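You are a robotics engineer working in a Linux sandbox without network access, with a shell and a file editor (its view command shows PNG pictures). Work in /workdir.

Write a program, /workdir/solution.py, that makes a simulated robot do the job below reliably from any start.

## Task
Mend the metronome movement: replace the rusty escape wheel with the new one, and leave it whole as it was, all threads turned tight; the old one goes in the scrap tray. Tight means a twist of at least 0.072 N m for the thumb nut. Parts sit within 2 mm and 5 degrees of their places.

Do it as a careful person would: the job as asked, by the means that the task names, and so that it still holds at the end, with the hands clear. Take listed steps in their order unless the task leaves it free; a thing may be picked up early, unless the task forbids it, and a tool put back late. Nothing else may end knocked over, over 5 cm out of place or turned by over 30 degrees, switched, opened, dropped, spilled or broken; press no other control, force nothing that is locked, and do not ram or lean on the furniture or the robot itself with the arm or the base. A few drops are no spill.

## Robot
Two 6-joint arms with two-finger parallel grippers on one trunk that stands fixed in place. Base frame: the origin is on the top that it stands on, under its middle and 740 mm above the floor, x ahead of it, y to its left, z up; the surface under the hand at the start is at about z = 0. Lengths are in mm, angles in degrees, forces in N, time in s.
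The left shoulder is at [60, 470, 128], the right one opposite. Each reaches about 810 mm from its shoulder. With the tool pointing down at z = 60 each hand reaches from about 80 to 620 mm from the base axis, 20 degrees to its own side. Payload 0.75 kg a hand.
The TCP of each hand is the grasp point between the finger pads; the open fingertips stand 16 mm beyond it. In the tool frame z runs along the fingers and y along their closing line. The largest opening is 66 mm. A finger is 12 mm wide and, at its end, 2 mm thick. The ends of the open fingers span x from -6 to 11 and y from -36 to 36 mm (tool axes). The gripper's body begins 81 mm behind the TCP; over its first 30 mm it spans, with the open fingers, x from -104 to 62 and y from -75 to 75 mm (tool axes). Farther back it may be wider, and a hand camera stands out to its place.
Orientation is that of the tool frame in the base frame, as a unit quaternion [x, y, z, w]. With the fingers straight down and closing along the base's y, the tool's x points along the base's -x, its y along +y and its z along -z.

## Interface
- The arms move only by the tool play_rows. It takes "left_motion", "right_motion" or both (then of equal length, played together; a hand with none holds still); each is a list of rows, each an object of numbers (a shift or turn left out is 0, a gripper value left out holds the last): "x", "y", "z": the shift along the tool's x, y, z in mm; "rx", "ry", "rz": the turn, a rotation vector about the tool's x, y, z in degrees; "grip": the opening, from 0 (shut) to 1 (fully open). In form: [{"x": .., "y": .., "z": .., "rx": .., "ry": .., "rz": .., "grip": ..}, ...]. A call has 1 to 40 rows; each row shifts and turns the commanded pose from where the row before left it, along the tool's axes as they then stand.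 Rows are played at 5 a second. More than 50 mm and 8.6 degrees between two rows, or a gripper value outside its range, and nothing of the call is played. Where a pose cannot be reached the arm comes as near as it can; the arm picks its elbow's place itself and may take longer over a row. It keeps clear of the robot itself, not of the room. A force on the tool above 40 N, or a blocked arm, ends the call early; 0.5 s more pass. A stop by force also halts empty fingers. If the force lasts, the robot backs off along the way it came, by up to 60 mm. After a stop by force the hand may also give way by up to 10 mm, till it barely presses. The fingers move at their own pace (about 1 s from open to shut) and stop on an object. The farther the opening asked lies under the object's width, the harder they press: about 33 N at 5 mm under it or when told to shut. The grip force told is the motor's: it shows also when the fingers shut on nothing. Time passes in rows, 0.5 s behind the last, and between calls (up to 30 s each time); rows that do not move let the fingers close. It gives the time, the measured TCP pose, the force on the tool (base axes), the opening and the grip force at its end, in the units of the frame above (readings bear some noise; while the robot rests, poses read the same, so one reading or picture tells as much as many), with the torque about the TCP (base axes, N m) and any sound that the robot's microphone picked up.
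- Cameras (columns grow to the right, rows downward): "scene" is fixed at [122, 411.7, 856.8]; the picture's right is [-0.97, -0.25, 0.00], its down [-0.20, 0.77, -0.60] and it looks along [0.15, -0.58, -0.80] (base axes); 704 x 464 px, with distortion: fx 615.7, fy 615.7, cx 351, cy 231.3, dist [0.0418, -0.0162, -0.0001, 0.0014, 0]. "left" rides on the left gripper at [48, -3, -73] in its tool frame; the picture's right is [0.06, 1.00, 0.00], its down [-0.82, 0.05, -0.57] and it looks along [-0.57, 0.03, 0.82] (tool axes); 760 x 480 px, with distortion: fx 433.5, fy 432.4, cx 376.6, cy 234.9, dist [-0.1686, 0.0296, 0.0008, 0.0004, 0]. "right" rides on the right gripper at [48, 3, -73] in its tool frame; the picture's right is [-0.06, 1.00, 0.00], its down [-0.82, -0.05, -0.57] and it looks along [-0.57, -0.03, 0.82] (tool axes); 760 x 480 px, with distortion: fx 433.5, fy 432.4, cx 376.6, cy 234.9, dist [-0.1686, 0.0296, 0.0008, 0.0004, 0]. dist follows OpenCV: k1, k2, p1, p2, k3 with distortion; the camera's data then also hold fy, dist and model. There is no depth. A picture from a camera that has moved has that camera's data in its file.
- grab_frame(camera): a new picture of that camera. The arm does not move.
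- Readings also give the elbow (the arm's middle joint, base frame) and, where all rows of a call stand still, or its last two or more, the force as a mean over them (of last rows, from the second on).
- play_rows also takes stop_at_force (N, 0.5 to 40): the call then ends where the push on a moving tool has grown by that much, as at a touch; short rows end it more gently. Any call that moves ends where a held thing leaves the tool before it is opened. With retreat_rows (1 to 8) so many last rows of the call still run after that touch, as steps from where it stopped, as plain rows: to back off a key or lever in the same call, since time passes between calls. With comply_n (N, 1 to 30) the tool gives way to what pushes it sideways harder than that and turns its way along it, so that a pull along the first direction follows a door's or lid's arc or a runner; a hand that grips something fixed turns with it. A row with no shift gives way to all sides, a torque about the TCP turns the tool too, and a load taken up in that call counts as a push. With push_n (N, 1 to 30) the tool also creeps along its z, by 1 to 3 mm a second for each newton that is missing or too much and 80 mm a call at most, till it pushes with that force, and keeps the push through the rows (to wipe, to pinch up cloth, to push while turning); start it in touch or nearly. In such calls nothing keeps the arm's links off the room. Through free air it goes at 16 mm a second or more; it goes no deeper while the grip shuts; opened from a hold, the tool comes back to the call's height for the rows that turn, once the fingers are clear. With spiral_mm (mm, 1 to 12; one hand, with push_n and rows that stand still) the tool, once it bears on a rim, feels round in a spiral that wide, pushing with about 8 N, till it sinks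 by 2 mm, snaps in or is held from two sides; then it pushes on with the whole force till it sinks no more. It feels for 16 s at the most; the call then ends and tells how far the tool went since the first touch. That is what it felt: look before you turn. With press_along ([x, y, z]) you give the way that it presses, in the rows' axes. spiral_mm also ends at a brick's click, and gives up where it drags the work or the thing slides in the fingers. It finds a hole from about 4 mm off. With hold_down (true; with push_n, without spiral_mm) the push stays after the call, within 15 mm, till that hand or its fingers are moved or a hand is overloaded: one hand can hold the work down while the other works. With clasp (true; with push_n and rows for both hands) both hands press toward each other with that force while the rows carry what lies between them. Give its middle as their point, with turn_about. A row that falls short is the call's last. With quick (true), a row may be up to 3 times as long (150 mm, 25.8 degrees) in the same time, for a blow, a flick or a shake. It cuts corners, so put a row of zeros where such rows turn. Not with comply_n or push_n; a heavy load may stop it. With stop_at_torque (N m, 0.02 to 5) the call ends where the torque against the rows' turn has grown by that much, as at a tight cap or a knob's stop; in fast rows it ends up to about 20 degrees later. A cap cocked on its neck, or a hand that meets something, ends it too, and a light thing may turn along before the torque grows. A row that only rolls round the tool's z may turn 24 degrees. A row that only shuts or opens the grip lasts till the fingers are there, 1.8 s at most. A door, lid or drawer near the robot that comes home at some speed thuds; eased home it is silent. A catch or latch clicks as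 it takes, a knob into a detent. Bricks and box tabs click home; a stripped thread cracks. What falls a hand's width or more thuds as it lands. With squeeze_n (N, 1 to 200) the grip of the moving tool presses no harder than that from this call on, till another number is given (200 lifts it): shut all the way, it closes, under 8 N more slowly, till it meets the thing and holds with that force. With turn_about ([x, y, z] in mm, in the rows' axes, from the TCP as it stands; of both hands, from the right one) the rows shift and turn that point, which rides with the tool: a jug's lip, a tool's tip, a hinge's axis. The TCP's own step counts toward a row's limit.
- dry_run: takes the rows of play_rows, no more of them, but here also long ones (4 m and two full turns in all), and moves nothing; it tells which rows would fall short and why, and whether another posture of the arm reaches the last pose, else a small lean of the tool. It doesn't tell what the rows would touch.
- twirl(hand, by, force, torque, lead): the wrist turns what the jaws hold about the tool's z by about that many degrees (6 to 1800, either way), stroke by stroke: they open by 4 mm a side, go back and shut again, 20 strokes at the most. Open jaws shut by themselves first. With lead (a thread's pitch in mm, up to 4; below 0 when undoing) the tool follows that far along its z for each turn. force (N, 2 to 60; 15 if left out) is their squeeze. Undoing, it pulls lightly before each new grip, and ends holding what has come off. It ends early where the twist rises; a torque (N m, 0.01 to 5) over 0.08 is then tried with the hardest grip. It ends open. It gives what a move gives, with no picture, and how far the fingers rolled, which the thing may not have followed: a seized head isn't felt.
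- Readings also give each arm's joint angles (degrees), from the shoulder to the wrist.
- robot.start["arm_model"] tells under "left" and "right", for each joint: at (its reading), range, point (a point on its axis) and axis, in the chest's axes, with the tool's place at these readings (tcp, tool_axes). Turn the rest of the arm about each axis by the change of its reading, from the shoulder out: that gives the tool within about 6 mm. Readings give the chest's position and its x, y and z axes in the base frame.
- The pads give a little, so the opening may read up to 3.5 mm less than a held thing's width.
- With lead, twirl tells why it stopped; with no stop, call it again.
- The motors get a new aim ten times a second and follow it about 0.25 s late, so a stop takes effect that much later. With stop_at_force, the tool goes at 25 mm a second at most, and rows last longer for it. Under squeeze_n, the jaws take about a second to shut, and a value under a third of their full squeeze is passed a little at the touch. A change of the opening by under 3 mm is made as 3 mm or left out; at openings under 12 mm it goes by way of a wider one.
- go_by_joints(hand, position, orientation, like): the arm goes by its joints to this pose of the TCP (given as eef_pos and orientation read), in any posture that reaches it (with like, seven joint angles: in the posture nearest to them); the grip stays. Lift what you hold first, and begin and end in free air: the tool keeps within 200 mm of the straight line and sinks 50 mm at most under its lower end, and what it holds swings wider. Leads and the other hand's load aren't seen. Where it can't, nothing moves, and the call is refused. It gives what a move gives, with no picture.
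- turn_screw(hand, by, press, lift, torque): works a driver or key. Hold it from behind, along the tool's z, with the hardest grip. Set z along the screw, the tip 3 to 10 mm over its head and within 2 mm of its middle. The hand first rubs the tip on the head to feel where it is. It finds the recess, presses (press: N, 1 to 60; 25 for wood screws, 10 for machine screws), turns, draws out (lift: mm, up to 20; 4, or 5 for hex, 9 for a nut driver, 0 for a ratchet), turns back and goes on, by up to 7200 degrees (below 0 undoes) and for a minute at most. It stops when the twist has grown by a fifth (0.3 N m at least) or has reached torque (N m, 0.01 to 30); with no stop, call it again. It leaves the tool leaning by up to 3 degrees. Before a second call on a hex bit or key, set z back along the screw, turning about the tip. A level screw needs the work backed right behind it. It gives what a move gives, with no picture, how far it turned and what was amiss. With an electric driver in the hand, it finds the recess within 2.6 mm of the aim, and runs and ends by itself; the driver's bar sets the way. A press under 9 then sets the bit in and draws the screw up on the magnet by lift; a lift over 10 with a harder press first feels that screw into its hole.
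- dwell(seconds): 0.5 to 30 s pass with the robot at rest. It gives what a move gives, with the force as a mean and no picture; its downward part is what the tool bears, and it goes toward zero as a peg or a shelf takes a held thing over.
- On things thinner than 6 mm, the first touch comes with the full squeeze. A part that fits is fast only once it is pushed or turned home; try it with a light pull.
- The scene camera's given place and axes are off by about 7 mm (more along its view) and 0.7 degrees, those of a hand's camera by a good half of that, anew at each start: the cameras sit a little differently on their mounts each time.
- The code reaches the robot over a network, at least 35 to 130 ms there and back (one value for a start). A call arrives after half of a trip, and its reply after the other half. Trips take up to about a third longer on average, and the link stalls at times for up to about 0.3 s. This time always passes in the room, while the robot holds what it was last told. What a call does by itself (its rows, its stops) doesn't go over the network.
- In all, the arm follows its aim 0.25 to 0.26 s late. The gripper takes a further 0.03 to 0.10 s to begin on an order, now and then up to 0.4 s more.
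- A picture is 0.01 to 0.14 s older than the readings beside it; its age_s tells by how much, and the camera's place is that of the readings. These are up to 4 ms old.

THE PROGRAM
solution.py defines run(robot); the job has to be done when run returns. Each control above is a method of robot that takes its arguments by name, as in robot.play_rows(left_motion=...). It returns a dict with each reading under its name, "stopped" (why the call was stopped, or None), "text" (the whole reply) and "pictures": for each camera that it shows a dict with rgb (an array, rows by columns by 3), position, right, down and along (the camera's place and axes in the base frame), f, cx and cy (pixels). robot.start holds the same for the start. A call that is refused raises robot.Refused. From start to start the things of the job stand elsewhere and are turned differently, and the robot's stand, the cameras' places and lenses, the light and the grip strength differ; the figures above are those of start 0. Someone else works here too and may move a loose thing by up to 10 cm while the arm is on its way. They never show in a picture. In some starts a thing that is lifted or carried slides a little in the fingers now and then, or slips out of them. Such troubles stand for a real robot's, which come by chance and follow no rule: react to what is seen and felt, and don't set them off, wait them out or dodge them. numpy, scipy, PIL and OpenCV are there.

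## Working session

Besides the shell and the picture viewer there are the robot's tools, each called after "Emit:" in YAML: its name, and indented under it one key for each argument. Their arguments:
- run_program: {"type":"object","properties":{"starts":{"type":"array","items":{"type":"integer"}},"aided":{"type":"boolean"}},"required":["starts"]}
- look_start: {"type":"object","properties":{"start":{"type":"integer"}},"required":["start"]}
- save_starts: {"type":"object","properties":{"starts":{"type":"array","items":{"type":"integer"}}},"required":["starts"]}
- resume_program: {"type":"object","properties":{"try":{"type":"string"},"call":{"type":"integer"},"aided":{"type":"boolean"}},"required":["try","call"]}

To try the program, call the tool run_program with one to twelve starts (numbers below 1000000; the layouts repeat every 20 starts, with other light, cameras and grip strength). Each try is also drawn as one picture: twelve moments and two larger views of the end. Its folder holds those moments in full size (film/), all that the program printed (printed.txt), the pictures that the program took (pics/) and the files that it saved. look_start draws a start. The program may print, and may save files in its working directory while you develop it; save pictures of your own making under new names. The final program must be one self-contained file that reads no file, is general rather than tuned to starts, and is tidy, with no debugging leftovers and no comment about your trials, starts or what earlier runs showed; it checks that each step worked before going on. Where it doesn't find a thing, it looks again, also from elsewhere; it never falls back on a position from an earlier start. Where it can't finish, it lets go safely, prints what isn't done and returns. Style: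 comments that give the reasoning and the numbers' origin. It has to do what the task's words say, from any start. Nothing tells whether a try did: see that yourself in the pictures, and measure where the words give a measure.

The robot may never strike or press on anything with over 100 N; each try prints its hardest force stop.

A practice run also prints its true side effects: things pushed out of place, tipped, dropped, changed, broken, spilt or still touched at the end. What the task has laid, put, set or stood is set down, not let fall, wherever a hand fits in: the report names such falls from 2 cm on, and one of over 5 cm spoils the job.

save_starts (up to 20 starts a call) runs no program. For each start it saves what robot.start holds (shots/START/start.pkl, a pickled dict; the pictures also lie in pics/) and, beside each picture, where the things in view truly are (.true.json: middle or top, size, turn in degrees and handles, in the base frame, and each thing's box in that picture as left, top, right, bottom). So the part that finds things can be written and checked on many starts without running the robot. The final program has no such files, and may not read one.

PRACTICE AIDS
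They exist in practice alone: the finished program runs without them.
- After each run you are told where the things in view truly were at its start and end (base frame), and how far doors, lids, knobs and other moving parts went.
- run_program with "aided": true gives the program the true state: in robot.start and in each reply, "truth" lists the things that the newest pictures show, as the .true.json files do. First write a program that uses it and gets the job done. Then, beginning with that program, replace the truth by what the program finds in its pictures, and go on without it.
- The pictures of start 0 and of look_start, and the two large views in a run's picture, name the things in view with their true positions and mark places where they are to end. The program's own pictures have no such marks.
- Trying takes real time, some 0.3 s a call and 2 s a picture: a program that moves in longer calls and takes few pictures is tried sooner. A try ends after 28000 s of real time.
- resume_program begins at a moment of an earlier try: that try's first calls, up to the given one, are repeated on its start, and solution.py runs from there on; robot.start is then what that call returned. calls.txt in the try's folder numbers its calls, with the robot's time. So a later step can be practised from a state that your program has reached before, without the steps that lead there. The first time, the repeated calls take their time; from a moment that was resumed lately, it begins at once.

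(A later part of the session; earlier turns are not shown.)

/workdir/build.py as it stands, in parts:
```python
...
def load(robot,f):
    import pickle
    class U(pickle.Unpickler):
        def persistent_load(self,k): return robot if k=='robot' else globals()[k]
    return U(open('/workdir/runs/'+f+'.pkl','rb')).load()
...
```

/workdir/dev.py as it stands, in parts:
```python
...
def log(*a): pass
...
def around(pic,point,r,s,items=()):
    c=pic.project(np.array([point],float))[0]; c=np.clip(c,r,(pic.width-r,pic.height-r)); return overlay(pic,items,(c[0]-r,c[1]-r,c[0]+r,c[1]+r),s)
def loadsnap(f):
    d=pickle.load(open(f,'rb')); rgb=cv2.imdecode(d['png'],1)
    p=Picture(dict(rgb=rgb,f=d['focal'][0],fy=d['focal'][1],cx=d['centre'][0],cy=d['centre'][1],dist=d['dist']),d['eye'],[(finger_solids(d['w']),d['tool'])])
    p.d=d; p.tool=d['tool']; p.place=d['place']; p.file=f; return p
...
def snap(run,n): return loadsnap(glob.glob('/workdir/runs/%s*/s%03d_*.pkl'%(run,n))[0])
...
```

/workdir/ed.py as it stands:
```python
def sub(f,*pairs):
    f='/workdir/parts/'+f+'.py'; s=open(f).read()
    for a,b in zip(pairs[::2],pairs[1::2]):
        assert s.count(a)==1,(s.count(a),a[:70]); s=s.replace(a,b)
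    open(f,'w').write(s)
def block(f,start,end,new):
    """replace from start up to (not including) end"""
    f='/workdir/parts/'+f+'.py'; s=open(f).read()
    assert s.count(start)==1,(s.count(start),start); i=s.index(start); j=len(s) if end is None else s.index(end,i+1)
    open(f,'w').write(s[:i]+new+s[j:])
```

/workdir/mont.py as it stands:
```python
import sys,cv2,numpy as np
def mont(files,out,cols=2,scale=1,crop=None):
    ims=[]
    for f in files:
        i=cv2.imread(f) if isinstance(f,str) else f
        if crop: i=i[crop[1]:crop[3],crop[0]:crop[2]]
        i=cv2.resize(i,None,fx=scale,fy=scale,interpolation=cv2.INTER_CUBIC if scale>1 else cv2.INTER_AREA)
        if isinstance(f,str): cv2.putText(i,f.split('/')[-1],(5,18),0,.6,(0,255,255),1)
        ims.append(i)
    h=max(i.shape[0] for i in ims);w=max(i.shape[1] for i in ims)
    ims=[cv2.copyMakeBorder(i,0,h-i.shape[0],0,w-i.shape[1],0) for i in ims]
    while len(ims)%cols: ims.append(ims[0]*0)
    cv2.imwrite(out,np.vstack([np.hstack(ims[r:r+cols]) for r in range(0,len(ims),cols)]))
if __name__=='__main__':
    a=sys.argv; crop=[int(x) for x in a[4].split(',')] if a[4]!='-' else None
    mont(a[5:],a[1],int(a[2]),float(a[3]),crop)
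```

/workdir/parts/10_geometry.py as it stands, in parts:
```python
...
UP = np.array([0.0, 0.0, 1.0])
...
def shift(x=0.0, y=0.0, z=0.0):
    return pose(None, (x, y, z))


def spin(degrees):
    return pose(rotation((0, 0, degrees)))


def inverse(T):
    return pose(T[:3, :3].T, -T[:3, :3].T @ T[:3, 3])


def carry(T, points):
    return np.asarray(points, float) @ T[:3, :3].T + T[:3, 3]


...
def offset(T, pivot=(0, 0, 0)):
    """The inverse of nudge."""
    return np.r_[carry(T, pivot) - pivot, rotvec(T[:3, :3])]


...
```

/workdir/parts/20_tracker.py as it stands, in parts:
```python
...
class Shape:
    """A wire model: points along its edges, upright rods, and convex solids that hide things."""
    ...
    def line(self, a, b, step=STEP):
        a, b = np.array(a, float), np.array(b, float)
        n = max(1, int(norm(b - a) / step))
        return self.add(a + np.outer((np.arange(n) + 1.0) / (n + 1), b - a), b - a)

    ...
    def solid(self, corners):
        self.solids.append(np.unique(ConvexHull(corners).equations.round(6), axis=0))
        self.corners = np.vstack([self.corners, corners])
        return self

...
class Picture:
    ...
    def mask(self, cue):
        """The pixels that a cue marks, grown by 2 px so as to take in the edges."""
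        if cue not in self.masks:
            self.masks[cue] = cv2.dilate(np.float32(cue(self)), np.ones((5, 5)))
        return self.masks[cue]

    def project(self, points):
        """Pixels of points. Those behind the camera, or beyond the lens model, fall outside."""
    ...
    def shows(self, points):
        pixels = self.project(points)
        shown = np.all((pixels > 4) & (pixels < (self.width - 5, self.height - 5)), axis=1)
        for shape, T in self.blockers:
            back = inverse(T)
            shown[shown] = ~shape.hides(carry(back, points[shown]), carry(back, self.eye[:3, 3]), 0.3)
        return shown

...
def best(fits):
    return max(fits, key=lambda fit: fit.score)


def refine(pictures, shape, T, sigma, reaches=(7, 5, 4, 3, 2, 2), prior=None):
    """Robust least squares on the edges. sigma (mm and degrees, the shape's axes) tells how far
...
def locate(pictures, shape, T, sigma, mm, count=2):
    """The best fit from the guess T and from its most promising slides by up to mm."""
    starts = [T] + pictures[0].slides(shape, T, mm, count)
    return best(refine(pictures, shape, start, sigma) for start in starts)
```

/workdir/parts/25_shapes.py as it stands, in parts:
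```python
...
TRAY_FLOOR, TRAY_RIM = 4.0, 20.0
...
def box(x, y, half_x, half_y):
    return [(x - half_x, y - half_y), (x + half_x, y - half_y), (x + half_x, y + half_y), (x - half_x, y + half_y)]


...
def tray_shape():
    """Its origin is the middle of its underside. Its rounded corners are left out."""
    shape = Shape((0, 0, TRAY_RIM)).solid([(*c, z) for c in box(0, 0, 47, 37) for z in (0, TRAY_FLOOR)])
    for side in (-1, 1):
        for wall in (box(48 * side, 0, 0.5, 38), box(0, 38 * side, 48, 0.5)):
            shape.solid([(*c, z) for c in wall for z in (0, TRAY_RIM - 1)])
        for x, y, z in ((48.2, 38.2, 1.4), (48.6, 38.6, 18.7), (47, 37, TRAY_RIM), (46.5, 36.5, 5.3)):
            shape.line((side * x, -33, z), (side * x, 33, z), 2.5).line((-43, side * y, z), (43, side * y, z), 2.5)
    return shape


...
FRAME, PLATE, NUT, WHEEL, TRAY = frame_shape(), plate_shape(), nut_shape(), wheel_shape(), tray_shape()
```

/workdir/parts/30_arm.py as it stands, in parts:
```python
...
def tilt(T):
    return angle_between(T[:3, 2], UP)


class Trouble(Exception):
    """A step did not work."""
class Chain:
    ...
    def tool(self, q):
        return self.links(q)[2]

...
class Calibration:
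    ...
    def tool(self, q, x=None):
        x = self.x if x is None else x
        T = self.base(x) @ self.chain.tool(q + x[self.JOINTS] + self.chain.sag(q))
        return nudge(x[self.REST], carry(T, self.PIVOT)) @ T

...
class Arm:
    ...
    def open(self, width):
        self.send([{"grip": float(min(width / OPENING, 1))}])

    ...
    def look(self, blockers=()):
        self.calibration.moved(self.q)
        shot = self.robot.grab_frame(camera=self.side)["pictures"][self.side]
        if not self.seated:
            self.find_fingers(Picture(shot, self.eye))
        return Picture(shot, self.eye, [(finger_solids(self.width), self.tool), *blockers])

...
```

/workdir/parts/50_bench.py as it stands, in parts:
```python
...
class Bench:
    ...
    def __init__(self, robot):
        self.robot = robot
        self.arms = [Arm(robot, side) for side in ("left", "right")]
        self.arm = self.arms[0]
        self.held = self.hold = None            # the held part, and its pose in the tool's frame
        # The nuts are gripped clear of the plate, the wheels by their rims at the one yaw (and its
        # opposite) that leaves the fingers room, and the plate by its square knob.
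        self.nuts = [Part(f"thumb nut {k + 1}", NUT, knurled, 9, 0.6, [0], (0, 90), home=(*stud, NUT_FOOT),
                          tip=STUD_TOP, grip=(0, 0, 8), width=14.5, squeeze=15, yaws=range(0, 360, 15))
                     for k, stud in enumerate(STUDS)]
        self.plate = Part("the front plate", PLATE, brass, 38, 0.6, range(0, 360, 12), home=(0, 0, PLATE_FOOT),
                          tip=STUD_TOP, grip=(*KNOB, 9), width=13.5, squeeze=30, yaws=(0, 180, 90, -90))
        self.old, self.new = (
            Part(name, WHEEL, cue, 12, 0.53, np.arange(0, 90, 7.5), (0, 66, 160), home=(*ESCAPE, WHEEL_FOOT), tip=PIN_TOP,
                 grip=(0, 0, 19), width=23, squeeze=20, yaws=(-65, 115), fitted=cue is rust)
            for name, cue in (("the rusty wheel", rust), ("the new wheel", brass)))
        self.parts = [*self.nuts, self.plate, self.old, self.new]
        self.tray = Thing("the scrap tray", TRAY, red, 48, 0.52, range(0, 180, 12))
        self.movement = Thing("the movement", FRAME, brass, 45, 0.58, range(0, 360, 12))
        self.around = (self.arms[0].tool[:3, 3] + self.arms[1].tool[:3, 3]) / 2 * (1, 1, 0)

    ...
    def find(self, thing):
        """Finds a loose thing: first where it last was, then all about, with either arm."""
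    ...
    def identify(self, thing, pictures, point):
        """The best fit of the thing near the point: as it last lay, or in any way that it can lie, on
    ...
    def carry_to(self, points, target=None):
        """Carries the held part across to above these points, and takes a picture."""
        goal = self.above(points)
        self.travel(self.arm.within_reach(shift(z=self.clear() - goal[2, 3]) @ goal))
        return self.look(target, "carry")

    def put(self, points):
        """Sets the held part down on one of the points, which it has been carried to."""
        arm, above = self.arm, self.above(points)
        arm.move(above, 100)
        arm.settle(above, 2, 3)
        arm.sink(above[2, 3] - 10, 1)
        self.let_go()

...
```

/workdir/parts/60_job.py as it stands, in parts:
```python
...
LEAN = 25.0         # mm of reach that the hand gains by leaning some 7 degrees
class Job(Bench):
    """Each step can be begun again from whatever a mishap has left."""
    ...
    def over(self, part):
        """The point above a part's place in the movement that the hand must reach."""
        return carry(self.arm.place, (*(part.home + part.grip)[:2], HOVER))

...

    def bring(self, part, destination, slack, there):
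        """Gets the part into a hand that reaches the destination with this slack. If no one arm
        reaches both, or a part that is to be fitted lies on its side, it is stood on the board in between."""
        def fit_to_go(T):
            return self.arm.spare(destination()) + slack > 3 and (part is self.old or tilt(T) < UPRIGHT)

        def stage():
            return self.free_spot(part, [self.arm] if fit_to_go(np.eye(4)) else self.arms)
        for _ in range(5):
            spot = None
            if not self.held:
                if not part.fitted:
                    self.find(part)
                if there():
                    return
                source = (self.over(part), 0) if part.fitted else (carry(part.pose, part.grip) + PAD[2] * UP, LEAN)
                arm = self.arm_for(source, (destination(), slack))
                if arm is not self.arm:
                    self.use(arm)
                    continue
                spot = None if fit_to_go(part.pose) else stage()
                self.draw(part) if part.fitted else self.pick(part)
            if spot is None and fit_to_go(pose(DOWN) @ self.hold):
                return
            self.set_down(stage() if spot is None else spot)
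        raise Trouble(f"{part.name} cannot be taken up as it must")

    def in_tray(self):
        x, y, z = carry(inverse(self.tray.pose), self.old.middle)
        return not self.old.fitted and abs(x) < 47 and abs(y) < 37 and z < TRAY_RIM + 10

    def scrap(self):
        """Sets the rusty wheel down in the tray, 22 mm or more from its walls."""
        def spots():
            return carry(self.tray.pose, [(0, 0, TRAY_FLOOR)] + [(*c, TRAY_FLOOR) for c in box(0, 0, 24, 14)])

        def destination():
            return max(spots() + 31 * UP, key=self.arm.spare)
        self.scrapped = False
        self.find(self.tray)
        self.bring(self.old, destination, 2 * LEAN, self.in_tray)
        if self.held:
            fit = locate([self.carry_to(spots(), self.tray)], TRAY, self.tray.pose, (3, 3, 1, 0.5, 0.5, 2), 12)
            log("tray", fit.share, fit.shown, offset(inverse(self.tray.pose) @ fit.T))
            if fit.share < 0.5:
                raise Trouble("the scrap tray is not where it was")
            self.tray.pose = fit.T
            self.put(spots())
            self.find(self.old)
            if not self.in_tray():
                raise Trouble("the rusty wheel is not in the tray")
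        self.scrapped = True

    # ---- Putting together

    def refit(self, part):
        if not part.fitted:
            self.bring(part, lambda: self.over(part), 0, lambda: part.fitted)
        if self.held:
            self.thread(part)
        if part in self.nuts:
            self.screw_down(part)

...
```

View /workdir/v.png

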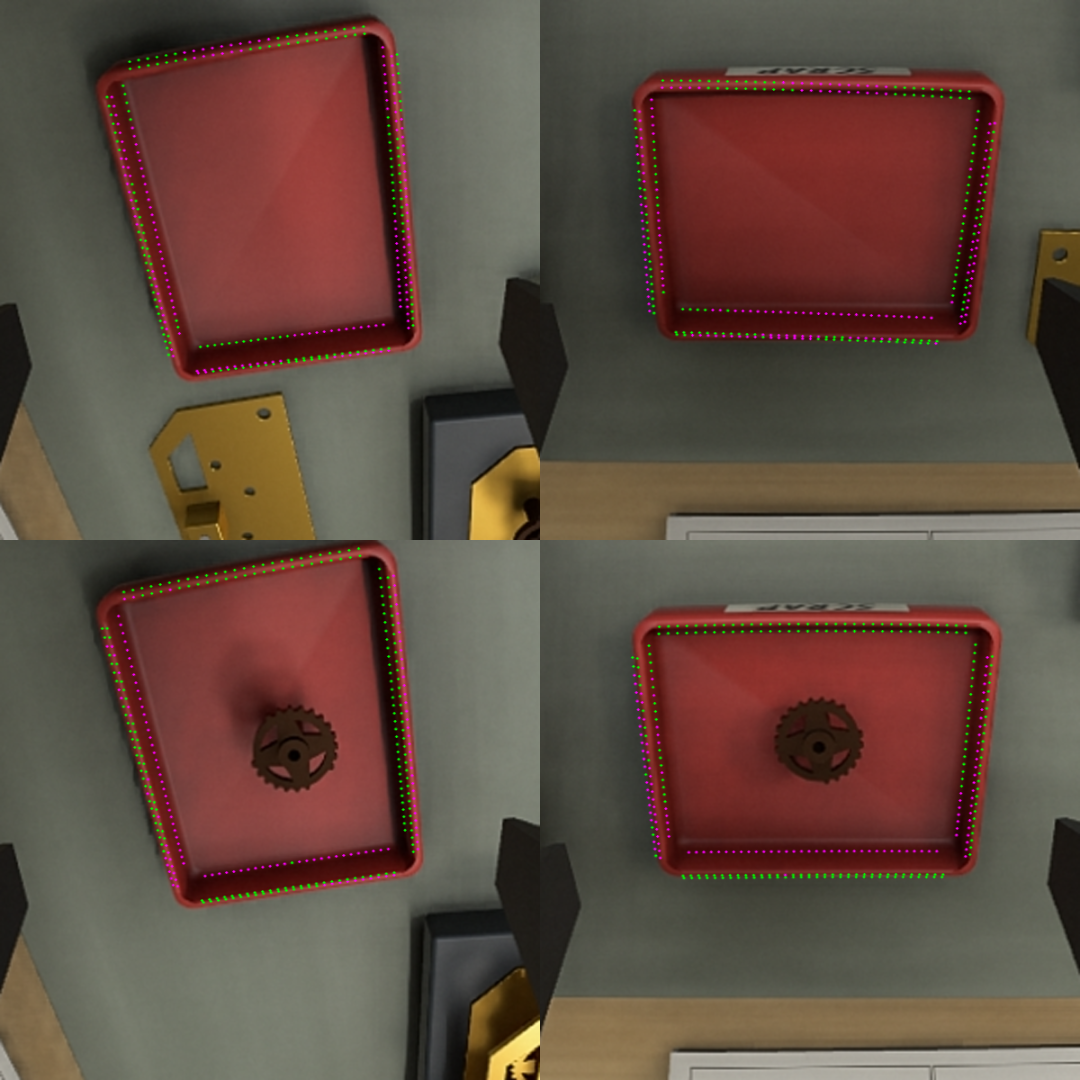

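```bash
cd /workdir && python - <<'E'
import json,glob
for s in (0,1,4,6,10,17):
    f=glob.glob(f'shots/{s}/pics/*scene*.true.json')[0]
    d=json.load(open(f)); d=d if isinstance(d,list) else d.get('things',d)
    print(s,[ {k:v for k,v in t.items() if k not in('box',)} for t in d if 'tray' in str(t.get('name',''))])
E
cat > v.py <<'E'
from dev import *
class R: pass
r=R(); r.start=pickle.load(open('shots/4/start.pkl','rb')); j=Job(r)
ims=[]
for run,ns,pt in (('028_start20',(169,170),[388,-177,13.]),('028_start26',(69,70),[387,-60,13.])):
    ps=[snap(run,n) for n in ns]; pt=np.array(pt)
    j.around=carry(ps[0].place,FRAME.pivot)
    f=j.identify(j.tray,ps,pt)
    p=ps[1]
    for c in ((44,34,10),(-44,-34,10)):
        ims+=[around(p,carry(f.T,c),45,6,[(TRAY,f.T)])]
mont(ims[:4],'v.png',2,0.9)
E
python v.py
```

```text
0 [{'name': 'scrap tray', 'top': [380.0, -165.0, 17.0], 'size': [94.0, 74.0], 'yaw': -90.0}, {'name': 'scrap tray', 'centre': [380.0, -165.0, 23.0], 'size': [100.0, 80.0, 20.0], 'yaw': -90.0, 'tilt': 0, 'foot_top_z': [13.0, 33.0]}]
1 [{'name': 'scrap tray', 'top': [380.0, -65.0, 17.0], 'size': [94.0, 74.0], 'yaw': -90.0}, {'name': 'scrap tray', 'centre': [380.0, -65.0, 23.0], 'size': [100.0, 80.0, 20.0], 'yaw': -90.0, 'tilt': 0, 'foot_top_z': [13.0, 33.0]}]
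4 [{'name': 'scrap tray', 'top': [380.0, -65.0, 17.0], 'size': [94.0, 74.0], 'yaw': -90.0}, {'name': 'scrap tray', 'centre': [380.0, -65.0, 23.0], 'size': [100.0, 80.0, 20.0], 'yaw': -90.0, 'tilt': 0, 'foot_top_z': [13.0, 33.0]}]
6 [{'name': 'scrap tray', 'top': [380.0, -65.0, 17.0], 'size': [94.0, 74.0], 'yaw': -90.0}, {'name': 'scrap tray', 'centre': [380.0, -65.0, 23.0], 'size': [100.0, 80.0, 20.0], 'yaw': -90.0, 'tilt': 0, 'foot_top_z': [13.0, 33.0]}]
10 [{'name': 'scrap tray', 'top': [405.0, 55.0, 17.0], 'size': [94.0, 74.0], 'yaw': -96.0}, {'name': 'scrap tray', 'centre': [405.0, 55.0, 23.0], 'size': [100.0, 80.0, 20.0], 'yaw': -96.0, 'tilt': 0, 'foot_top_z': [13.0, 33.0]}]
17 [{'name': 'scrap tray', 'top': [362.0, -159.0, 17.0], 'size': [94.0, 74.0], 'yaw': 177.0}, {'name': 'scrap tray', 'centre': [362.0, -159.0, 23.0], 'size': [100.0, 80.0, 20.0], 'yaw': 177.0, 'tilt': 0, 'foot_top_z': [13.0, 33.0]}]
```

View /workdir/v.png

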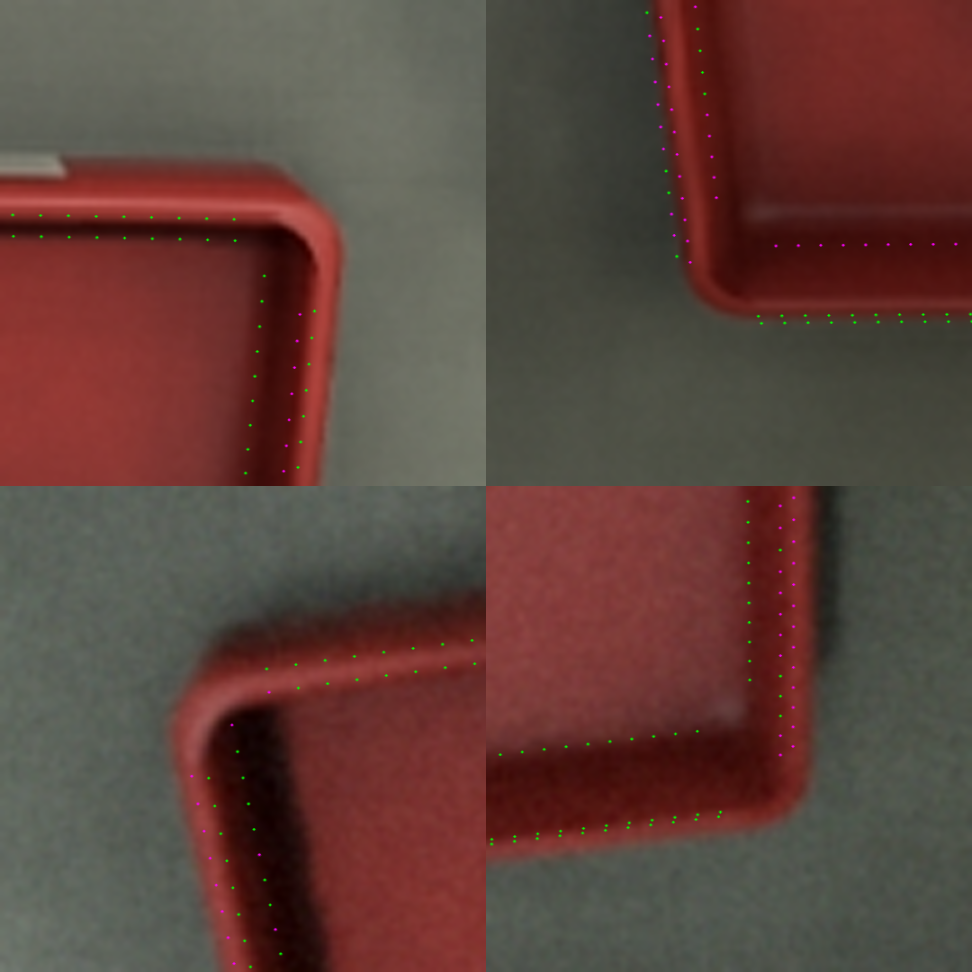

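```bash
cd /workdir && cat > v.py <<'E'
from dev import *
import re
def mk(lines):
    shape = Shape((0, 0, TRAY_RIM)).solid([(*c, z) for c in box(0, 0, 47, 37) for z in (0, TRAY_FLOOR)])
    for side in (-1, 1):
        for wall in (box(48.5 * side, 0, 0.9, 38), box(0, 38.5 * side, 48, 0.9)):
            shape.solid([(*c, z) for c in wall for z in (0.5, TRAY_RIM - 1.3)])
        for o, z in lines:
            x,y=50-o,40-o
            shape.line((side * x, -33, z), (side * x, 33, z), 2.5).line((-43, side * y, z), (43, side * y, z), 2.5)
    return shape
sets=[]
for run in ('028_start4','028_start20','028_start26','028_start30'):
    ns=[];k=0
    for l in open(f'runs/{run}/log.txt'):
        m=re.match(r'snap (\d+) examine',l)
        if m: ns.append(int(m[1]))
        if l.startswith('examined'):
            if 'tray' in l and k<4:
                v=re.findall(r'\[(.*?)\]',l); p=np.array(v[1].split(),float); yaw=float(l.split()[-1]); p[2]=13
                ps=[loadsnap(glob.glob(f'runs/{run}/s{n:03d}_*')[0]) for n in ns]
                for q in ps: q.blockers+=[(FRAME,q.place)]
                sets.append([run,ps,shift(*p)@spin(yaw)]); k+=1
            ns=[]
L=np.array([(0.2,0.5),(0.2,19.3),(2.8,19.3),(3,4)])
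S=mk(L); sg=(5,5,1,.3,.3,3)
for s in sets:
    f=best(locate(s[1],S,s[2]@spin(a),sg,10,3) for a in (-2,0,2)); s[2]=f.T; print(s[0],s[1][0].d['side'],round(f.share,2),f.shown,f.T[:3,3],round(tilt(f.T),1))
def score(L):
    S=mk(L); fs=[refine(s[1],S,s[2],sg,(3,2)) for s in sets]; return np.mean([f.share for f in fs]),fs
cur,fs=score(L)
for step in (0.6,0.3):
  for i in range(4):
    for k in range(2):
        for d in (step,-step):
            while True:
                M=L.copy(); M[i,k]+=d*(1+k); c,f2=score(M)
                if c>cur+0.002: L,cur,fs=M,c,f2
                else: break
  print(cur,L.ravel())
for s,f in zip(sets,fs): print(s[0],round(f.share,2),f.shown,f.T[:3,3],round(tilt(f.T),1))
S=mk(L)
mont([around(s[1][1],carry(f.T,c),45,5,[(S,f.T)]) for s,f in list(zip(sets,fs))[5:9:3] for c in ((44,34,10),(-44,-34,10))],'v.png',2)
E
python v.py
```

```text
028_start4 left 0.79 671 [388.64 -64.07  13.31] 0.3
028_start4 left 0.8 746 [389.42 -64.63  13.06] 0.5
028_start4 left 0.79 671 [388.58 -63.13  13.01] 0.1
028_start4 right 0.67 720 [388.25 -70.43  12.65] 0.1
028_start20 right 0.71 720 [ 387.94 -174.66   12.88] 0.2
028_start20 right 0.7 720 [ 387.85 -175.25   12.81] 0.2
028_start20 right 0.7 714 [ 388.07 -175.05   12.69] 0.1
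028_start26 left 0.84 666 [387.67 -60.25  13.11] 0.1
028_start26 left 0.78 741 [387.35 -59.98  12.79] 0.1
028_start26 left 0.8 741 [387.99 -60.65  12.92] 0.1
028_start30 left 0.74 573 [416.24  58.91  12.27] 0.2
028_start30 left 0.77 642 [416.21  59.59  12.05] 0.3
028_start30 left 0.75 705 [416.06  59.55  12.06] 0.3
028_start30 left 0.7 720 [416.11  58.63  11.79] 0.2
0.8811860511340573 [ 0.8  0.5  0.2 19.3  2.8 19.3  3.6  2.8]
0.8811860511340573 [ 0.8  0.5  0.2 19.3  2.8 19.3  3.6  2.8]
028_start4 0.88 444 [388.67 -64.12  13.31] 0.4
028_start4 0.89 480 [389.37 -64.62  13.13] 0.6
028_start4 0.87 435 [388.53 -63.2   13.03] 0.2
028_start4 0.78 480 [388.28 -70.5   12.96] 0.1
028_start20 0.89 480 [ 387.87 -174.77   13.14] 0.3
028_start20 0.88 480 [ 387.8  -175.31   12.96] 0.3
028_start20 0.87 480 [ 387.98 -175.16   12.92] 0.3
028_start26 0.9 440 [387.67 -60.22  13.13] 0.2
028_start26 0.86 480 [387.35 -59.92  12.85] 0.1
028_start26 0.87 480 [387.99 -60.58  12.96] 0.1
028_start30 0.93 379 [416.21  58.94  12.37] 0.3
028_start30 0.95 430 [416.17  59.59  12.17] 0.4
028_start30 0.92 475 [415.99  59.55  12.23] 0.4
028_start30 0.85 480 [416.09  58.61  11.95] 0.2
```

View /workdir/v.png

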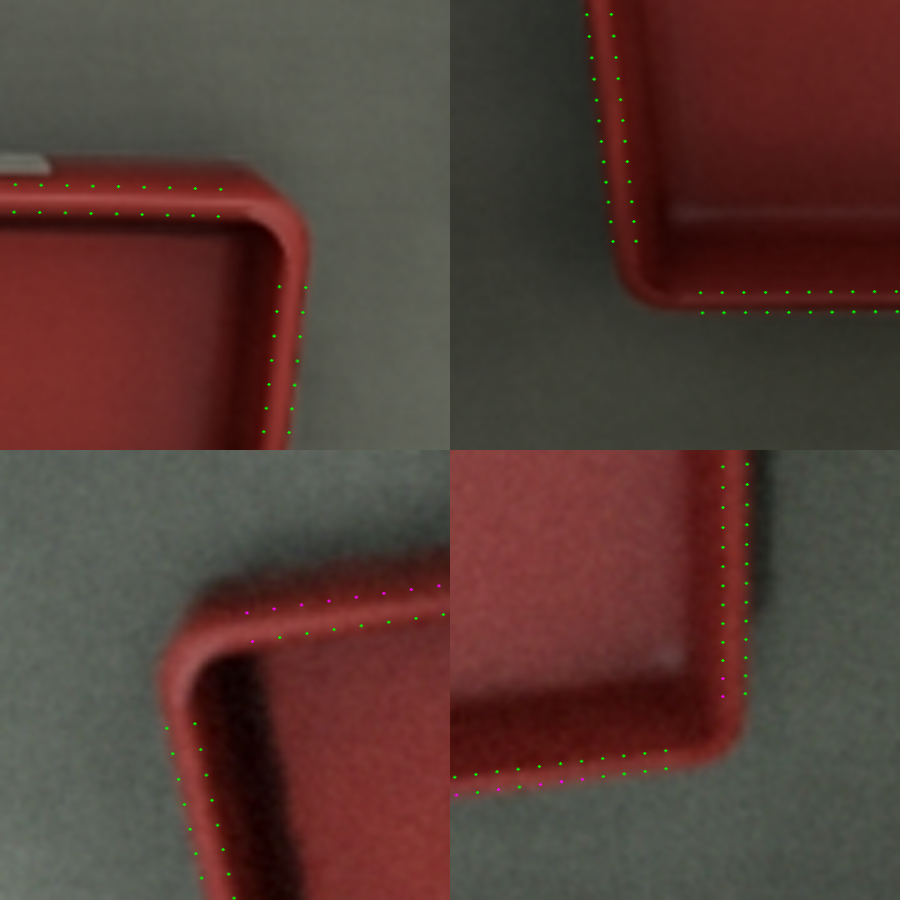

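```bash
cd /workdir && cat > v.py <<'E'
from ed import *
sub('25_shapes','''        for wall in (box(48 * side, 0, 0.5, 38), box(0, 38 * side, 48, 0.5)):
            shape.solid([(*c, z) for c in wall for z in (0, TRAY_RIM - 1)])
        for x, y, z in ((48.2, 38.2, 1.4), (48.6, 38.6, 18.7), (47, 37, TRAY_RIM), (46.5, 36.5, 5.3)):
''','''        for wall in (box(48.5 * side, 0, 0.9, 38), box(0, 38.5 * side, 48, 0.9)):
            shape.solid([(*c, z) for c in wall for z in (0.5, TRAY_RIM - 1.3)])
        for x, y, z in ((49.8, 39.8, 0.5), (49.8, 39.8, 19.3), (47.2, 37.2, 19.3), (47, 37, TRAY_FLOOR)):
''')
sub('50_bench','TRAY, red, 48, 0.52,','TRAY, red, 48, 0.55,')
block('60_job','    def in_tray(self):','    # ---- Putting together','''    def in_tray(self):
        """Finds the tray and looks into it. However the wheel lies, it covers over 200 mm2 with its colour."""
        self.find(self.tray)
        if self.old.fitted or self.held:
            return False
        picture = self.look(self.tray)
        cells = carry(self.tray.pose, np.mgrid[-46:47, -36:37, TRAY_RIM:TRAY_RIM + 1].reshape(3, -1).T)
        u, v = picture.project(cells[picture.shows(cells)]).round().astype(int).T
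        log("in tray", picture.mask(rust)[v, u].sum(), len(u))
        return picture.mask(rust)[v, u].sum() > 130

    def scrap(self):
        """Sets the rusty wheel down in the tray, 22 mm or more from its walls."""
        def spots():
            return carry(self.tray.pose, [(0, 0, TRAY_FLOOR)] + [(*c, TRAY_FLOOR) for c in box(0, 0, 24, 14)])

        def destination():
            return max(spots() + 31 * UP, key=self.arm.spare)
        self.scrapped = self.in_tray()
        if not self.scrapped:
            self.bring(self.old, destination, 2 * LEAN)
            fit = locate([self.carry_to(spots(), self.tray)], TRAY, self.tray.pose, (3, 3, 1, 0.5, 0.5, 2), 12)
            log("tray", fit.share, fit.shown, offset(inverse(self.tray.pose) @ fit.T))
            if fit.share < 0.5:
                raise Trouble("the scrap tray is not where it was")
            self.tray.pose = fit.T
            self.put(spots())
            self.scrapped = self.in_tray()
        if not self.scrapped:
            raise Trouble("the rusty wheel is not in the tray")

''')
sub('60_job','def bring(self, part, destination, slack, there):','def bring(self, part, destination, slack):',
'''                if there():
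                    return
''','''                if part.fitted and part is not self.old:
                    return                          # it has fallen onto its pin
''',
'self.bring(part, lambda: self.over(part), 0, lambda: part.fitted)','self.bring(part, lambda: self.over(part), 0)')
E
python v.py; cat > v.py <<'E'
from dev import *
import re
for run in ('028_start4','028_start20','028_start26','028_start30'):
    ns=[]
    for l in open(f'runs/{run}/log.txt'):
        m=re.match(r'snap (\d+) examine',l)
        if m: ns.append(int(m[1]))
        if l.startswith('examined'):
            if 'tray' in l:
                v=re.findall(r'\[(.*?)\]',l); p=np.array(v[1].split(),float); yaw=float(l.split()[-1]); p[2]=13
                T=shift(*p)@spin(yaw); o=[]
                for n in ns:
                    picture=snap(run,n)
                    cells = carry(T, np.mgrid[-46:47, -36:37, TRAY_RIM:TRAY_RIM + 1].reshape(3, -1).T)
                    u, v = picture.project(cells[picture.shows(cells)]).round().astype(int).T
                    o.append((int(picture.mask(rust)[v, u].sum()),len(u)))
                print(run,ns,o)
            ns=[]
E
python v.py
```

```text
028_start4 [8, 9] [(0, 6789), (0, 6732)]
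028_start4 [70, 71] [(0, 6789), (0, 6789)]
028_start4 [77, 78] [(556, 6789), (560, 6708)]
028_start4 [102, 103] [(456, 6789), (516, 6789)]
028_start4 [182, 183] [(555, 6789), (559, 6789)]
028_start4 [199, 200] [(464, 6789), (476, 6789)]
028_start4 [211, 212] [(454, 6789), (494, 6789)]
028_start20 [14, 15] [(0, 6789), (0, 6789)]
028_start20 [91, 92] [(0, 6789), (0, 6789)]
028_start20 [169, 170] [(577, 6789), (585, 6789)]
028_start26 [8, 9] [(0, 6789), (0, 6710)]
028_start26 [69, 70] [(0, 6789), (0, 6789)]
028_start26 [152, 153] [(585, 6789), (546, 6789)]
028_start30 [8, 9] [(0, 6734), (0, 5173)]
028_start30 [12, 13] [(0, 6789), (0, 6560)]
028_start30 [73, 74] [(0, 6789), (0, 6777)]
028_start30 [164, 165] [(355, 6789), (335, 6789)]
028_start30 [174, 175] [(353, 6789), (331, 6789)]
028_start30 [220, 221] [(358, 6789), (334, 6789)]
028_start30 [266, 267] [(360, 6789), (334, 6789)]
```

```bash
cd /workdir && python build.py
```

```text
(no output)
```

Emit:
run_program:
  starts: [29,31,37,21]

```text
start 29: the program ran to its end; ended at 1941 s after 1023 calls; force stops 0; side effects: none; picture: runs/029_start29/film.png
truly, at the start (base frame, mm): spring barrel middle [300.0, 140.0, 45.0], turned -90.0 degrees; centre wheel middle [294.0, 117.0, 45.0], turned -90.0 degrees; new wheel middle [279.0, 31.0, 25.0], turned 66.0 degrees; front plate middle [300.0, 120.0, 66.0], turned -90.0 degrees; thumb nut middle [279.0, 158.0, 66.0], turned -90.0 degrees; thumb nut middle [321.0, 158.0, 66.0], turned -90.0 degrees; thumb nut middle [281.0, 81.0, 66.0], turned -90.0 degrees; rusty escape wheel middle [304.0, 101.0, 45.0], turned -90.0 degrees; scrap tray top [364.0, -12.0, 17.0], turned 12.0 degrees; metronome case middle [387.0, -142.0, 58.0],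 turned 0.0 degrees; scrap tray middle [364.0, -12.0, 23.0], turned 12.0 degrees; movement frame middle [300.0, 120.0, 41.0], turned -90.0 degrees; metronome workboard middle [335.0, 120.0, 13.0], turned -90.0 degrees; metronome leaflet middle [612.0, 48.0, 133.0], turned -89.0 degrees
truly, at the end (base frame, mm): spring barrel middle [300.0, 140.0, 45.0], turned -91.0 degrees; centre wheel middle [293.0, 117.0, 45.0], turned -91.0 degrees; front plate middle [300.0, 120.0, 66.0], turned -91.0 degrees; thumb nut middle [279.0, 158.0, 66.0], turned 66.0 degrees; thumb nut middle [321.0, 158.0, 66.0], turned 74.0 degrees; thumb nut middle [279.0, 81.0, 66.0], turned 80.0 degrees; rusty escape wheel middle [365.0, -12.0, 29.0], turned -86.0 degrees; scrap tray top [365.0, -13.0, 17.0], turned 12.0 degrees; metronome case middle [388.0, -142.0, 58.0], turned 0.0 degrees; teal t-shirt middle [308.0, -531.0, 32.0], its own corners (two of the hem, then the upper outer ends) [[229.0, -535.0, 1.0], [301.0, -527.0, 1.0], [357.0, -629.0, 1.0], [253.0, -454.0, 1.0]], the middle of its top edge [392.0, -553.0, 5.0], 20% lying open; movement frame middle [299.0, 120.0, 41.0], turned -91.0 degrees; metronome workboard middle [335.0, 120.0, 13.0], turned -90.0 degrees; scrap tray middle [365.0, -13.0, 23.0], turned 12.0 degrees
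Trying again: the rusty wheel is not in the tray.
Trying again: the rusty wheel is not in the tray.
Trying again: the rusty wheel is not in the tray.
Trying again: the rusty wheel is not in the tray.
Trying again: the front plate is not down on its seat.
Trying again: the front plate was not seated.
Trying again: the rusty wheel is not in the tray.
Trying again: the front plate is not down on its seat.
Trying again: the front plate was not seated.
Giving up: the rusty wheel is not in the tray.
Not done: the rusty wheel is not known to be in the tray.

start 31: the program ran to its end; ended at 1583 s after 814 calls; force stops 0; side effects: none; picture: runs/029_start31/film.png
truly, at the start (base frame, mm): spring barrel middle [300.0, 40.0, 45.0], turned -90.0 degrees; centre wheel middle [294.0, 17.0, 45.0], turned -90.0 degrees; new wheel middle [283.0, -69.0, 25.0], turned 100.0 degrees; front plate middle [300.0, 20.0, 66.0], turned -90.0 degrees; thumb nut middle [279.0, 58.0, 66.0], turned -90.0 degrees; thumb nut middle [321.0, 58.0, 66.0], turned -90.0 degrees; thumb nut middle [281.0, -19.0, 66.0], turned -90.0 degrees; rusty escape wheel middle [304.0, 1.0, 45.0], turned -90.0 degrees; scrap tray top [380.0, -115.0, 17.0], turned -90.0 degrees; metronome case middle [387.0, -242.0, 58.0], turned 0.0 degrees; scrap tray middle [380.0, -115.0, 23.0], turned -90.0 degrees; movement frame middle [300.0, 20.0, 41.0], turned -90.0 degrees; metronome workboard middle [335.0, 20.0, 13.0], turned -90.0 degrees; metronome leaflet middle [599.0, 34.0, 133.0], turned -90.0 degrees
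truly, at the end (base frame, mm): spring barrel middle [299.0, 40.0, 45.0], turned -90.0 degrees; centre wheel middle [293.0, 17.0, 45.0], turned -90.0 degrees; front plate middle [299.0, 19.0, 66.0], turned -90.0 degrees; thumb nut middle [278.0, 58.0, 66.0], turned 115.0 degrees; thumb nut middle [320.0, 58.0, 66.0], turned 70.0 degrees; thumb nut middle [280.0, -19.0, 66.0], turned 99.0 degrees; rusty escape wheel middle [378.0, -106.0, 25.0], turned -38.0 degrees; scrap tray top [380.0, -115.0, 17.0], turned -90.0 degrees; metronome case middle [388.0, -242.0, 58.0], turned 0.0 degrees; scrap tray middle [380.0, -115.0, 23.0], turned -90.0 degrees; teal t-shirt middle [308.0, -631.0, 32.0], its own corners (two of the hem, then the upper outer ends) [[229.0, -635.0, 1.0], [301.0, -627.0, 1.0], [357.0, -729.0, 1.0], [253.0, -554.0, 1.0]], the middle of its top edge [392.0, -653.0, 5.0], 20% lying open; movement frame middle [299.0, 20.0, 41.0], turned -90.0 degrees; metronome workboard middle [335.0, 20.0, 13.0], turned -90.0 degrees
The movement is mended.

start 37: the program ran to its end; ended at 1196 s after 660 calls; force stops 0; side effects: none; picture: runs/029_start37/film.png
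truly, at the start (base frame, mm): spring barrel middle [300.0, -10.0, 45.0], turned -90.0 degrees; centre wheel middle [294.0, -33.0, 45.0], turned -90.0 degrees; new wheel middle [243.0, -151.0, 25.0], turned -90.0 degrees; front plate middle [300.0, -30.0, 66.0], turned -90.0 degrees; thumb nut middle [279.0, 8.0, 66.0], turned -90.0 degrees; thumb nut middle [321.0, 8.0, 66.0], turned -90.0 degrees; thumb nut middle [281.0, -69.0, 66.0], turned -90.0 degrees; rusty escape wheel middle [304.0, -49.0, 45.0], turned -90.0 degrees; scrap tray top [362.0, -159.0, 17.0], turned 177.0 degrees; movement frame middle [300.0, -30.0, 41.0], turned -90.0 degrees; metronome case middle [387.0, -292.0, 58.0], turned 0.0 degrees; metronome workboard middle [335.0, -30.0, 13.0], turned -90.0 degrees; scrap tray middle [362.0, -159.0, 23.0], turned 177.0 degrees; metronome leaflet middle [612.0, -46.0, 133.0], turned -88.0 degrees
truly, at the end (base frame, mm): spring barrel middle [300.0, -10.0, 45.0], turned -90.0 degrees; centre wheel middle [294.0, -33.0, 45.0], turned -90.0 degrees; new wheel middle [243.0, -151.0, 25.0], turned -90.0 degrees; front plate middle [418.0, -46.0, 21.0], turned -90.0 degrees; thumb nut middle [223.0, -106.0, 19.0], turned -126.0 degrees; thumb nut middle [222.0, -57.0, 19.0], turned -115.0 degrees; thumb nut middle [224.0, -8.0, 19.0], turned -70.0 degrees; rusty escape wheel middle [361.0, -161.0, 29.0], turned -75.0 degrees; scrap tray top [362.0, -159.0, 17.0], turned 177.0 degrees; metronome case middle [388.0, -292.0, 58.0], turned 0.0 degrees; scrap tray middle [362.0, -159.0, 23.0], turned 177.0 degrees; movement frame middle [300.0, -30.0, 41.0], turned -90.0 degrees; metronome workboard middle [335.0, -30.0, 13.0], turned -90.0 degrees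; teal t-shirt middle [308.0, -681.0, 32.0], its own corners (two of the hem, then the upper outer ends) [[229.0, -685.0, 1.0], [301.0, -677.0, 1.0], [357.0, -779.0, 1.0], [253.0, -604.0, 1.0]], the middle of its top edge [392.0, -703.0, 5.0], 20% lying open; metronome leaflet middle [612.0, -46.0, 133.0], turned -88.0 degrees
Trying again: the rusty wheel is not in the tray.
Trying again: the rusty wheel is not in the tray.
Trying again: the rusty wheel is not in the tray.
Trying again: the rusty wheel is not in the tray.
Trying again: the rusty wheel is not in the tray.
Giving up: the rusty wheel is not in the tray.
Not done: the new wheel is not fitted; the front plate is not fitted; thumb nut 1 is not tightened; thumb nut 2 is not tightened; thumb nut 3 is not tightened; the rusty wheel is not known to be in the tray.

start 21: the program ran to its end; ended at 1131 s after 590 calls; force stops 0; side effects: none; picture: runs/029_start21/film.png
truly, at the start (base frame, mm): spring barrel middle [300.0, 90.0, 45.0], turned -90.0 degrees; centre wheel middle [294.0, 67.0, 45.0], turned -90.0 degrees; new wheel middle [180.0, -83.0, 12.0], turned 123.0 degrees; front plate middle [300.0, 70.0, 66.0], turned -90.0 degrees; thumb nut middle [279.0, 108.0, 66.0], turned -90.0 degrees; thumb nut middle [321.0, 108.0, 66.0], turned -90.0 degrees; thumb nut middle [281.0, 31.0, 66.0], turned -90.0 degrees; rusty escape wheel middle [304.0, 51.0, 45.0], turned -90.0 degrees; scrap tray top [380.0, -65.0, 17.0], turned -90.0 degrees; metronome case middle [387.0, -192.0, 58.0], turned 0.0 degrees; scrap tray middle [380.0, -65.0, 23.0], turned -90.0 degrees; movement frame middle [300.0, 70.0, 41.0], turned -90.0 degrees; metronome workboard middle [335.0,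 70.0, 13.0], turned -90.0 degrees; metronome leaflet middle [612.0, 12.0, 133.0], turned -93.0 degrees
truly, at the end (base frame, mm): spring barrel middle [300.0, 90.0, 45.0], turned -90.0 degrees; centre wheel middle [294.0, 66.0, 45.0], turned -90.0 degrees; new wheel middle [180.0, -83.0, 12.0], turned 123.0 degrees; front plate middle [362.0, 274.0, 21.0], turned -90.0 degrees; thumb nut middle [279.0, 169.0, 19.0], turned -97.0 degrees; thumb nut middle [224.0, 97.0, 19.0], turned -96.0 degrees; thumb nut middle [223.0, 142.0, 19.0], turned -5.0 degrees; rusty escape wheel middle [380.0, -64.0, 29.0], turned -55.0 degrees; scrap tray top [380.0, -64.0, 17.0], turned -90.0 degrees; metronome case middle [388.0, -192.0, 58.0], turned 0.0 degrees; teal t-shirt middle [308.0, -581.0, 32.0], its own corners (two of the hem, then the upper outer ends) [[229.0, -585.0, 1.0], [301.0, -577.0, 1.0], [357.0, -679.0, 1.0], [253.0, -504.0, 1.0]], the middle of its top edge [392.0, -603.0, 5.0], 20% lying open; movement frame middle [300.0, 70.0, 41.0], turned -90.0 degrees; metronome workboard middle [335.0, 70.0, 13.0], turned -90.0 degrees; scrap tray middle [380.0, -64.0, 23.0], turned -90.0 degrees
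Trying again: stopped in row 6 (left hand): the held thing left the tool; the commanded pose is now the measured one.
Trying again: the rusty wheel is not in the tray.
Trying again: the rusty wheel is not in the tray.
Trying again: the rusty wheel is not in the tray.
Trying again: the rusty wheel is not in the tray.
Trying again: the rusty wheel is not in the tray.
Giving up: the rusty wheel is not in the tray.
Not done: the new wheel is not fitted; the front plate is not fitted; thumb nut 1 is not tightened; thumb nut 2 is not tightened; thumb nut 3 is not tightened; the rusty wheel is not known to be in the tray.
```

```bash
cd /workdir && for d in runs/029*; do echo == $d; grep -B2 -E "^in tray" $d/log.txt | grep -E "^(in tray|snap)" | tr '\n' ';' | cut -c1-700; echo; done; ./sm 029 1800
```

```text
== runs/029_start21
snap 79 m;in tray 82.0 6317;snap 82 m;in tray 86.0 6321;snap 99 m;in tray 109.0 6335;snap 102 m;in tray 101.0 6335;snap 111 m;in tray 111.0 6338;snap 114 m;in tray 106.0 6339;snap 123 m;in tray 105.0 6339;snap 126 m;in tray 105.0 6335;snap 135 m;in tray 119.0 6335;snap 138 m;in tray 108.0 6333;snap 147 m;in tray 102.0 6335;

== runs/029_start29
snap 80 m;in tray 118.0 6335;snap 83 m;in tray 108.0 6336;snap 92 m;in tray 110.0 6337;snap 95 m;in tray 107.0 6335;snap 104 m;in tray 101.0 6334;snap 107 m;in tray 105.0 6333;snap 116 m;in tray 108.0 6334;snap 119 m;in tray 107.0 6334;snap 128 m;in tray 132.0 6344;snap 206 m;in tray 115.0 6337;snap 215 m;in tray 99.0 6322;snap 231 m;in tray 90.0 6323;snap 240 m;in tray 96.0 6299;

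== runs/029_start31
snap 83 m;in tray 266.0 6293;snap 157 m;in tray 527.0 6247;

== runs/029_start37
snap 91 m;in tray 102.0 6320;snap 94 m;in tray 108.0 6321;snap 103 m;in tray 126.0 6333;snap 106 m;in tray 124.0 6337;snap 115 m;in tray 117.0 6335;snap 118 m;in tray 114.0 6333;snap 127 m;in tray 124.0 6335;snap 130 m;in tray 121.0 6335;snap 139 m;in tray 119.0 6332;snap 142 m;in tray 124.0 6333;snap 151 m;in tray 116.0 6337;

== runs/029_start21/
prepare 1@0;set_aside n3 1@74;set_aside n2 1@262;set_aside n1 1@415;set_aside pl 1@586;TROUBLE stopped in row 6 (left hand): the held thing left the tool; the commanded pose is now the measured one;set_aside pl 2@617;scrap 1@628;TROUBLE the rusty wheel is not in the tray;scrap 2@694;TROUBLE the rusty wheel is not in the tray;scrap 3@829;TROUBLE the rusty wheel is not in the tray;scrap 4@913;TROUBLE the rusty wheel is not in the tray;scrap 5@983;TROUBLE the rusty wheel is not in the tray;scrap 6@1050;TROUBLE the rusty wheel is not in the tray;leave 1@1126;

== runs/029_start29/
prepare 1@0;set_aside n3 1@70;set_aside n2 1@235;set_aside n1 1@382;set_aside pl 1@536;scrap 1@584;TROUBLE the rusty wheel is not in the tray;scrap 2@649;TROUBLE the rusty wheel is not in the tray;scrap 3@743;TROUBLE the rusty wheel is not in the tray;scrap 4@825;TROUBLE the rusty wheel is not in the tray;scrap 5@911;refit new 1@1000;hover new [-0.12 -0.22 1.29];rest new [-0.05 0.67 0.22];refit pl 1@1062;hover pl [-0.16 -0.15 2.46];rest pl [0.36 0.93 0.22];refit n1 1@1151;hover n1 [-0.09 -0.29 1.21];rest n1 [-0.23 0.74 3.59];refit n2 1@1348;hover n2 [ 0.18 -0.54 2.52];rest n2 [-0.38 0.85 3.97];refit n3 1@1527;hover n3 [-0.14 -0.39 1.92];rest n3 [ 0.22 -0.07 2.69];inspect 1@1706;TROUBLE pl is not down on its seat;inspect 2@1724;TROUBLE pl was not seated;inspect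 3@1740;TROUBLE the rusty wheel is not in the tray;inspect 4@1828;TROUBLE pl is not down on its seat;inspect 5@1840;TROUBLE pl was not seated;inspect 6@1855;TROUBLE the rusty wheel is not in the tray;leave 1@1933;

== runs/029_start31/
prepare 1@0;set_aside n3 1@70;set_aside n2 1@233;set_aside n1 1@407;set_aside pl 1@591;scrap 1@637;refit new 1@764;hover new [-0.47 0.19 2.33];rest new [-0.14 -0.35 -0.42];refit pl 1@856;hover pl [-0.25 0.29 0.37];rest pl [ 0.49 -0.62 0.03];refit n1 1@991;hover n1 [ 0.28 -0.36 1.43];rest n1 [0.14 0.83 4.18];refit n2 1@1169;hover n2 [-0.39 -0.5 1.92];rest n2 [-0.02 -0.2 3.69];refit n3 1@1370;hover n3 [-0.03 -0.26 2.82];rest n3 [-0.12 -0.06 4.32];inspect 1@1547;leave 1@1574;

== runs/029_start37/
prepare 1@0;set_aside n3 1@114;set_aside n2 1@325;set_aside n1 1@528;set_aside pl 1@699;scrap 1@744;TROUBLE the rusty wheel is not in the tray;scrap 2@818;TROUBLE the rusty wheel is not in the tray;scrap 3@901;TROUBLE the rusty wheel is not in the tray;scrap 4@972;TROUBLE the rusty wheel is not in the tray;scrap 5@1059;TROUBLE the rusty wheel is not in the tray;scrap 6@1128;TROUBLE the rusty wheel is not in the tray;leave 1@1192;
```

```bash
cd /workdir && cat > v.py <<'E'
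from dev import *
ims=[]
for run,n in (('029_start21',79),('029_start29',80),('029_start31',83)):
    p=snap(run,n)
    a=p.rgb[...,::-1].copy(); b=a.copy(); b[p.mask(rust)>0]=(0,255,0)
    ims+=[a,b]; print(p.d['w'],p.tool[:3,3])
mont(ims,'v.png',2,0.7)
E
python v.py; grep -n -A6 "^STEP scrap 1" runs/029_start21/log.txt | head -3; sed -n '/^STEP scrap 1/,/^STEP scrap 2/p' runs/029_start21/log.txt | tail -22 | cut -c1-170
```

```text
66.0 [381.61 -17.12 164.68]
66.0 [358.69  12.79 171.39]
65.9 [ 349.92 -117.43  169.18]
526:STEP scrap 1 t 628.0
527-CHECKPOINT scrap_1 t 628.0
528-play left 17 t 632.4 pos [352.77 -32.29 163.08] w 66.0 
tray 0.757 222 [-0.06  0.26  1.56  0.18  0.05  0.02]
roomiest the rusty wheel 84 (np.float64(2.295260830481855), np.float64(6.533705760245006))
play left 8 t 676.6 pos [377.16 -36.42  51.8 ] w 22.1 
play left 3 t 677.9 pos [376.06 -35.38  50.84] w 22.1 
play left 3 t 679.1 pos [376.56 -37.18  57.55] w 22.1 
settle 2 [-1.12  0.57 -1.78 -0.02  0.29  0.14]
play left 6 t 680.9 pos [376.03 -37.27  47.56] w 22.1 
sink 11.778 0.0 9.985
play left 6 t 682.6 pos [376.24 -37.88  48.94] w 22.1 
sink 1.793 0.0 -1.383
play left 1 t 683.6 pos [376.18 -37.31  42.03] w 31.1 
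play left 8 t 685.8 pos [375.24 -36.49  59.54] w 31.1 
play left 7 t 687.8 pos [376.53 -37.36 118.91] w 31.1 
play left 5 t 689.4 pos [348.43 -35.75 161.3 ] w 66.0 
snap 77 examine
play left 23 t 694.7 pos [381.61 -17.12 164.69] w 66.0 
snap 78 examine
examined the scrap tray [388.   -61.15  33.73] 0.78 695 [387.68 -60.53  12.34] 0.841 90.354 0.9366906
snap 79 m
in tray 82.0 6317
TROUBLE the rusty wheel is not in the tray
STEP scrap 2 t 694.7
```

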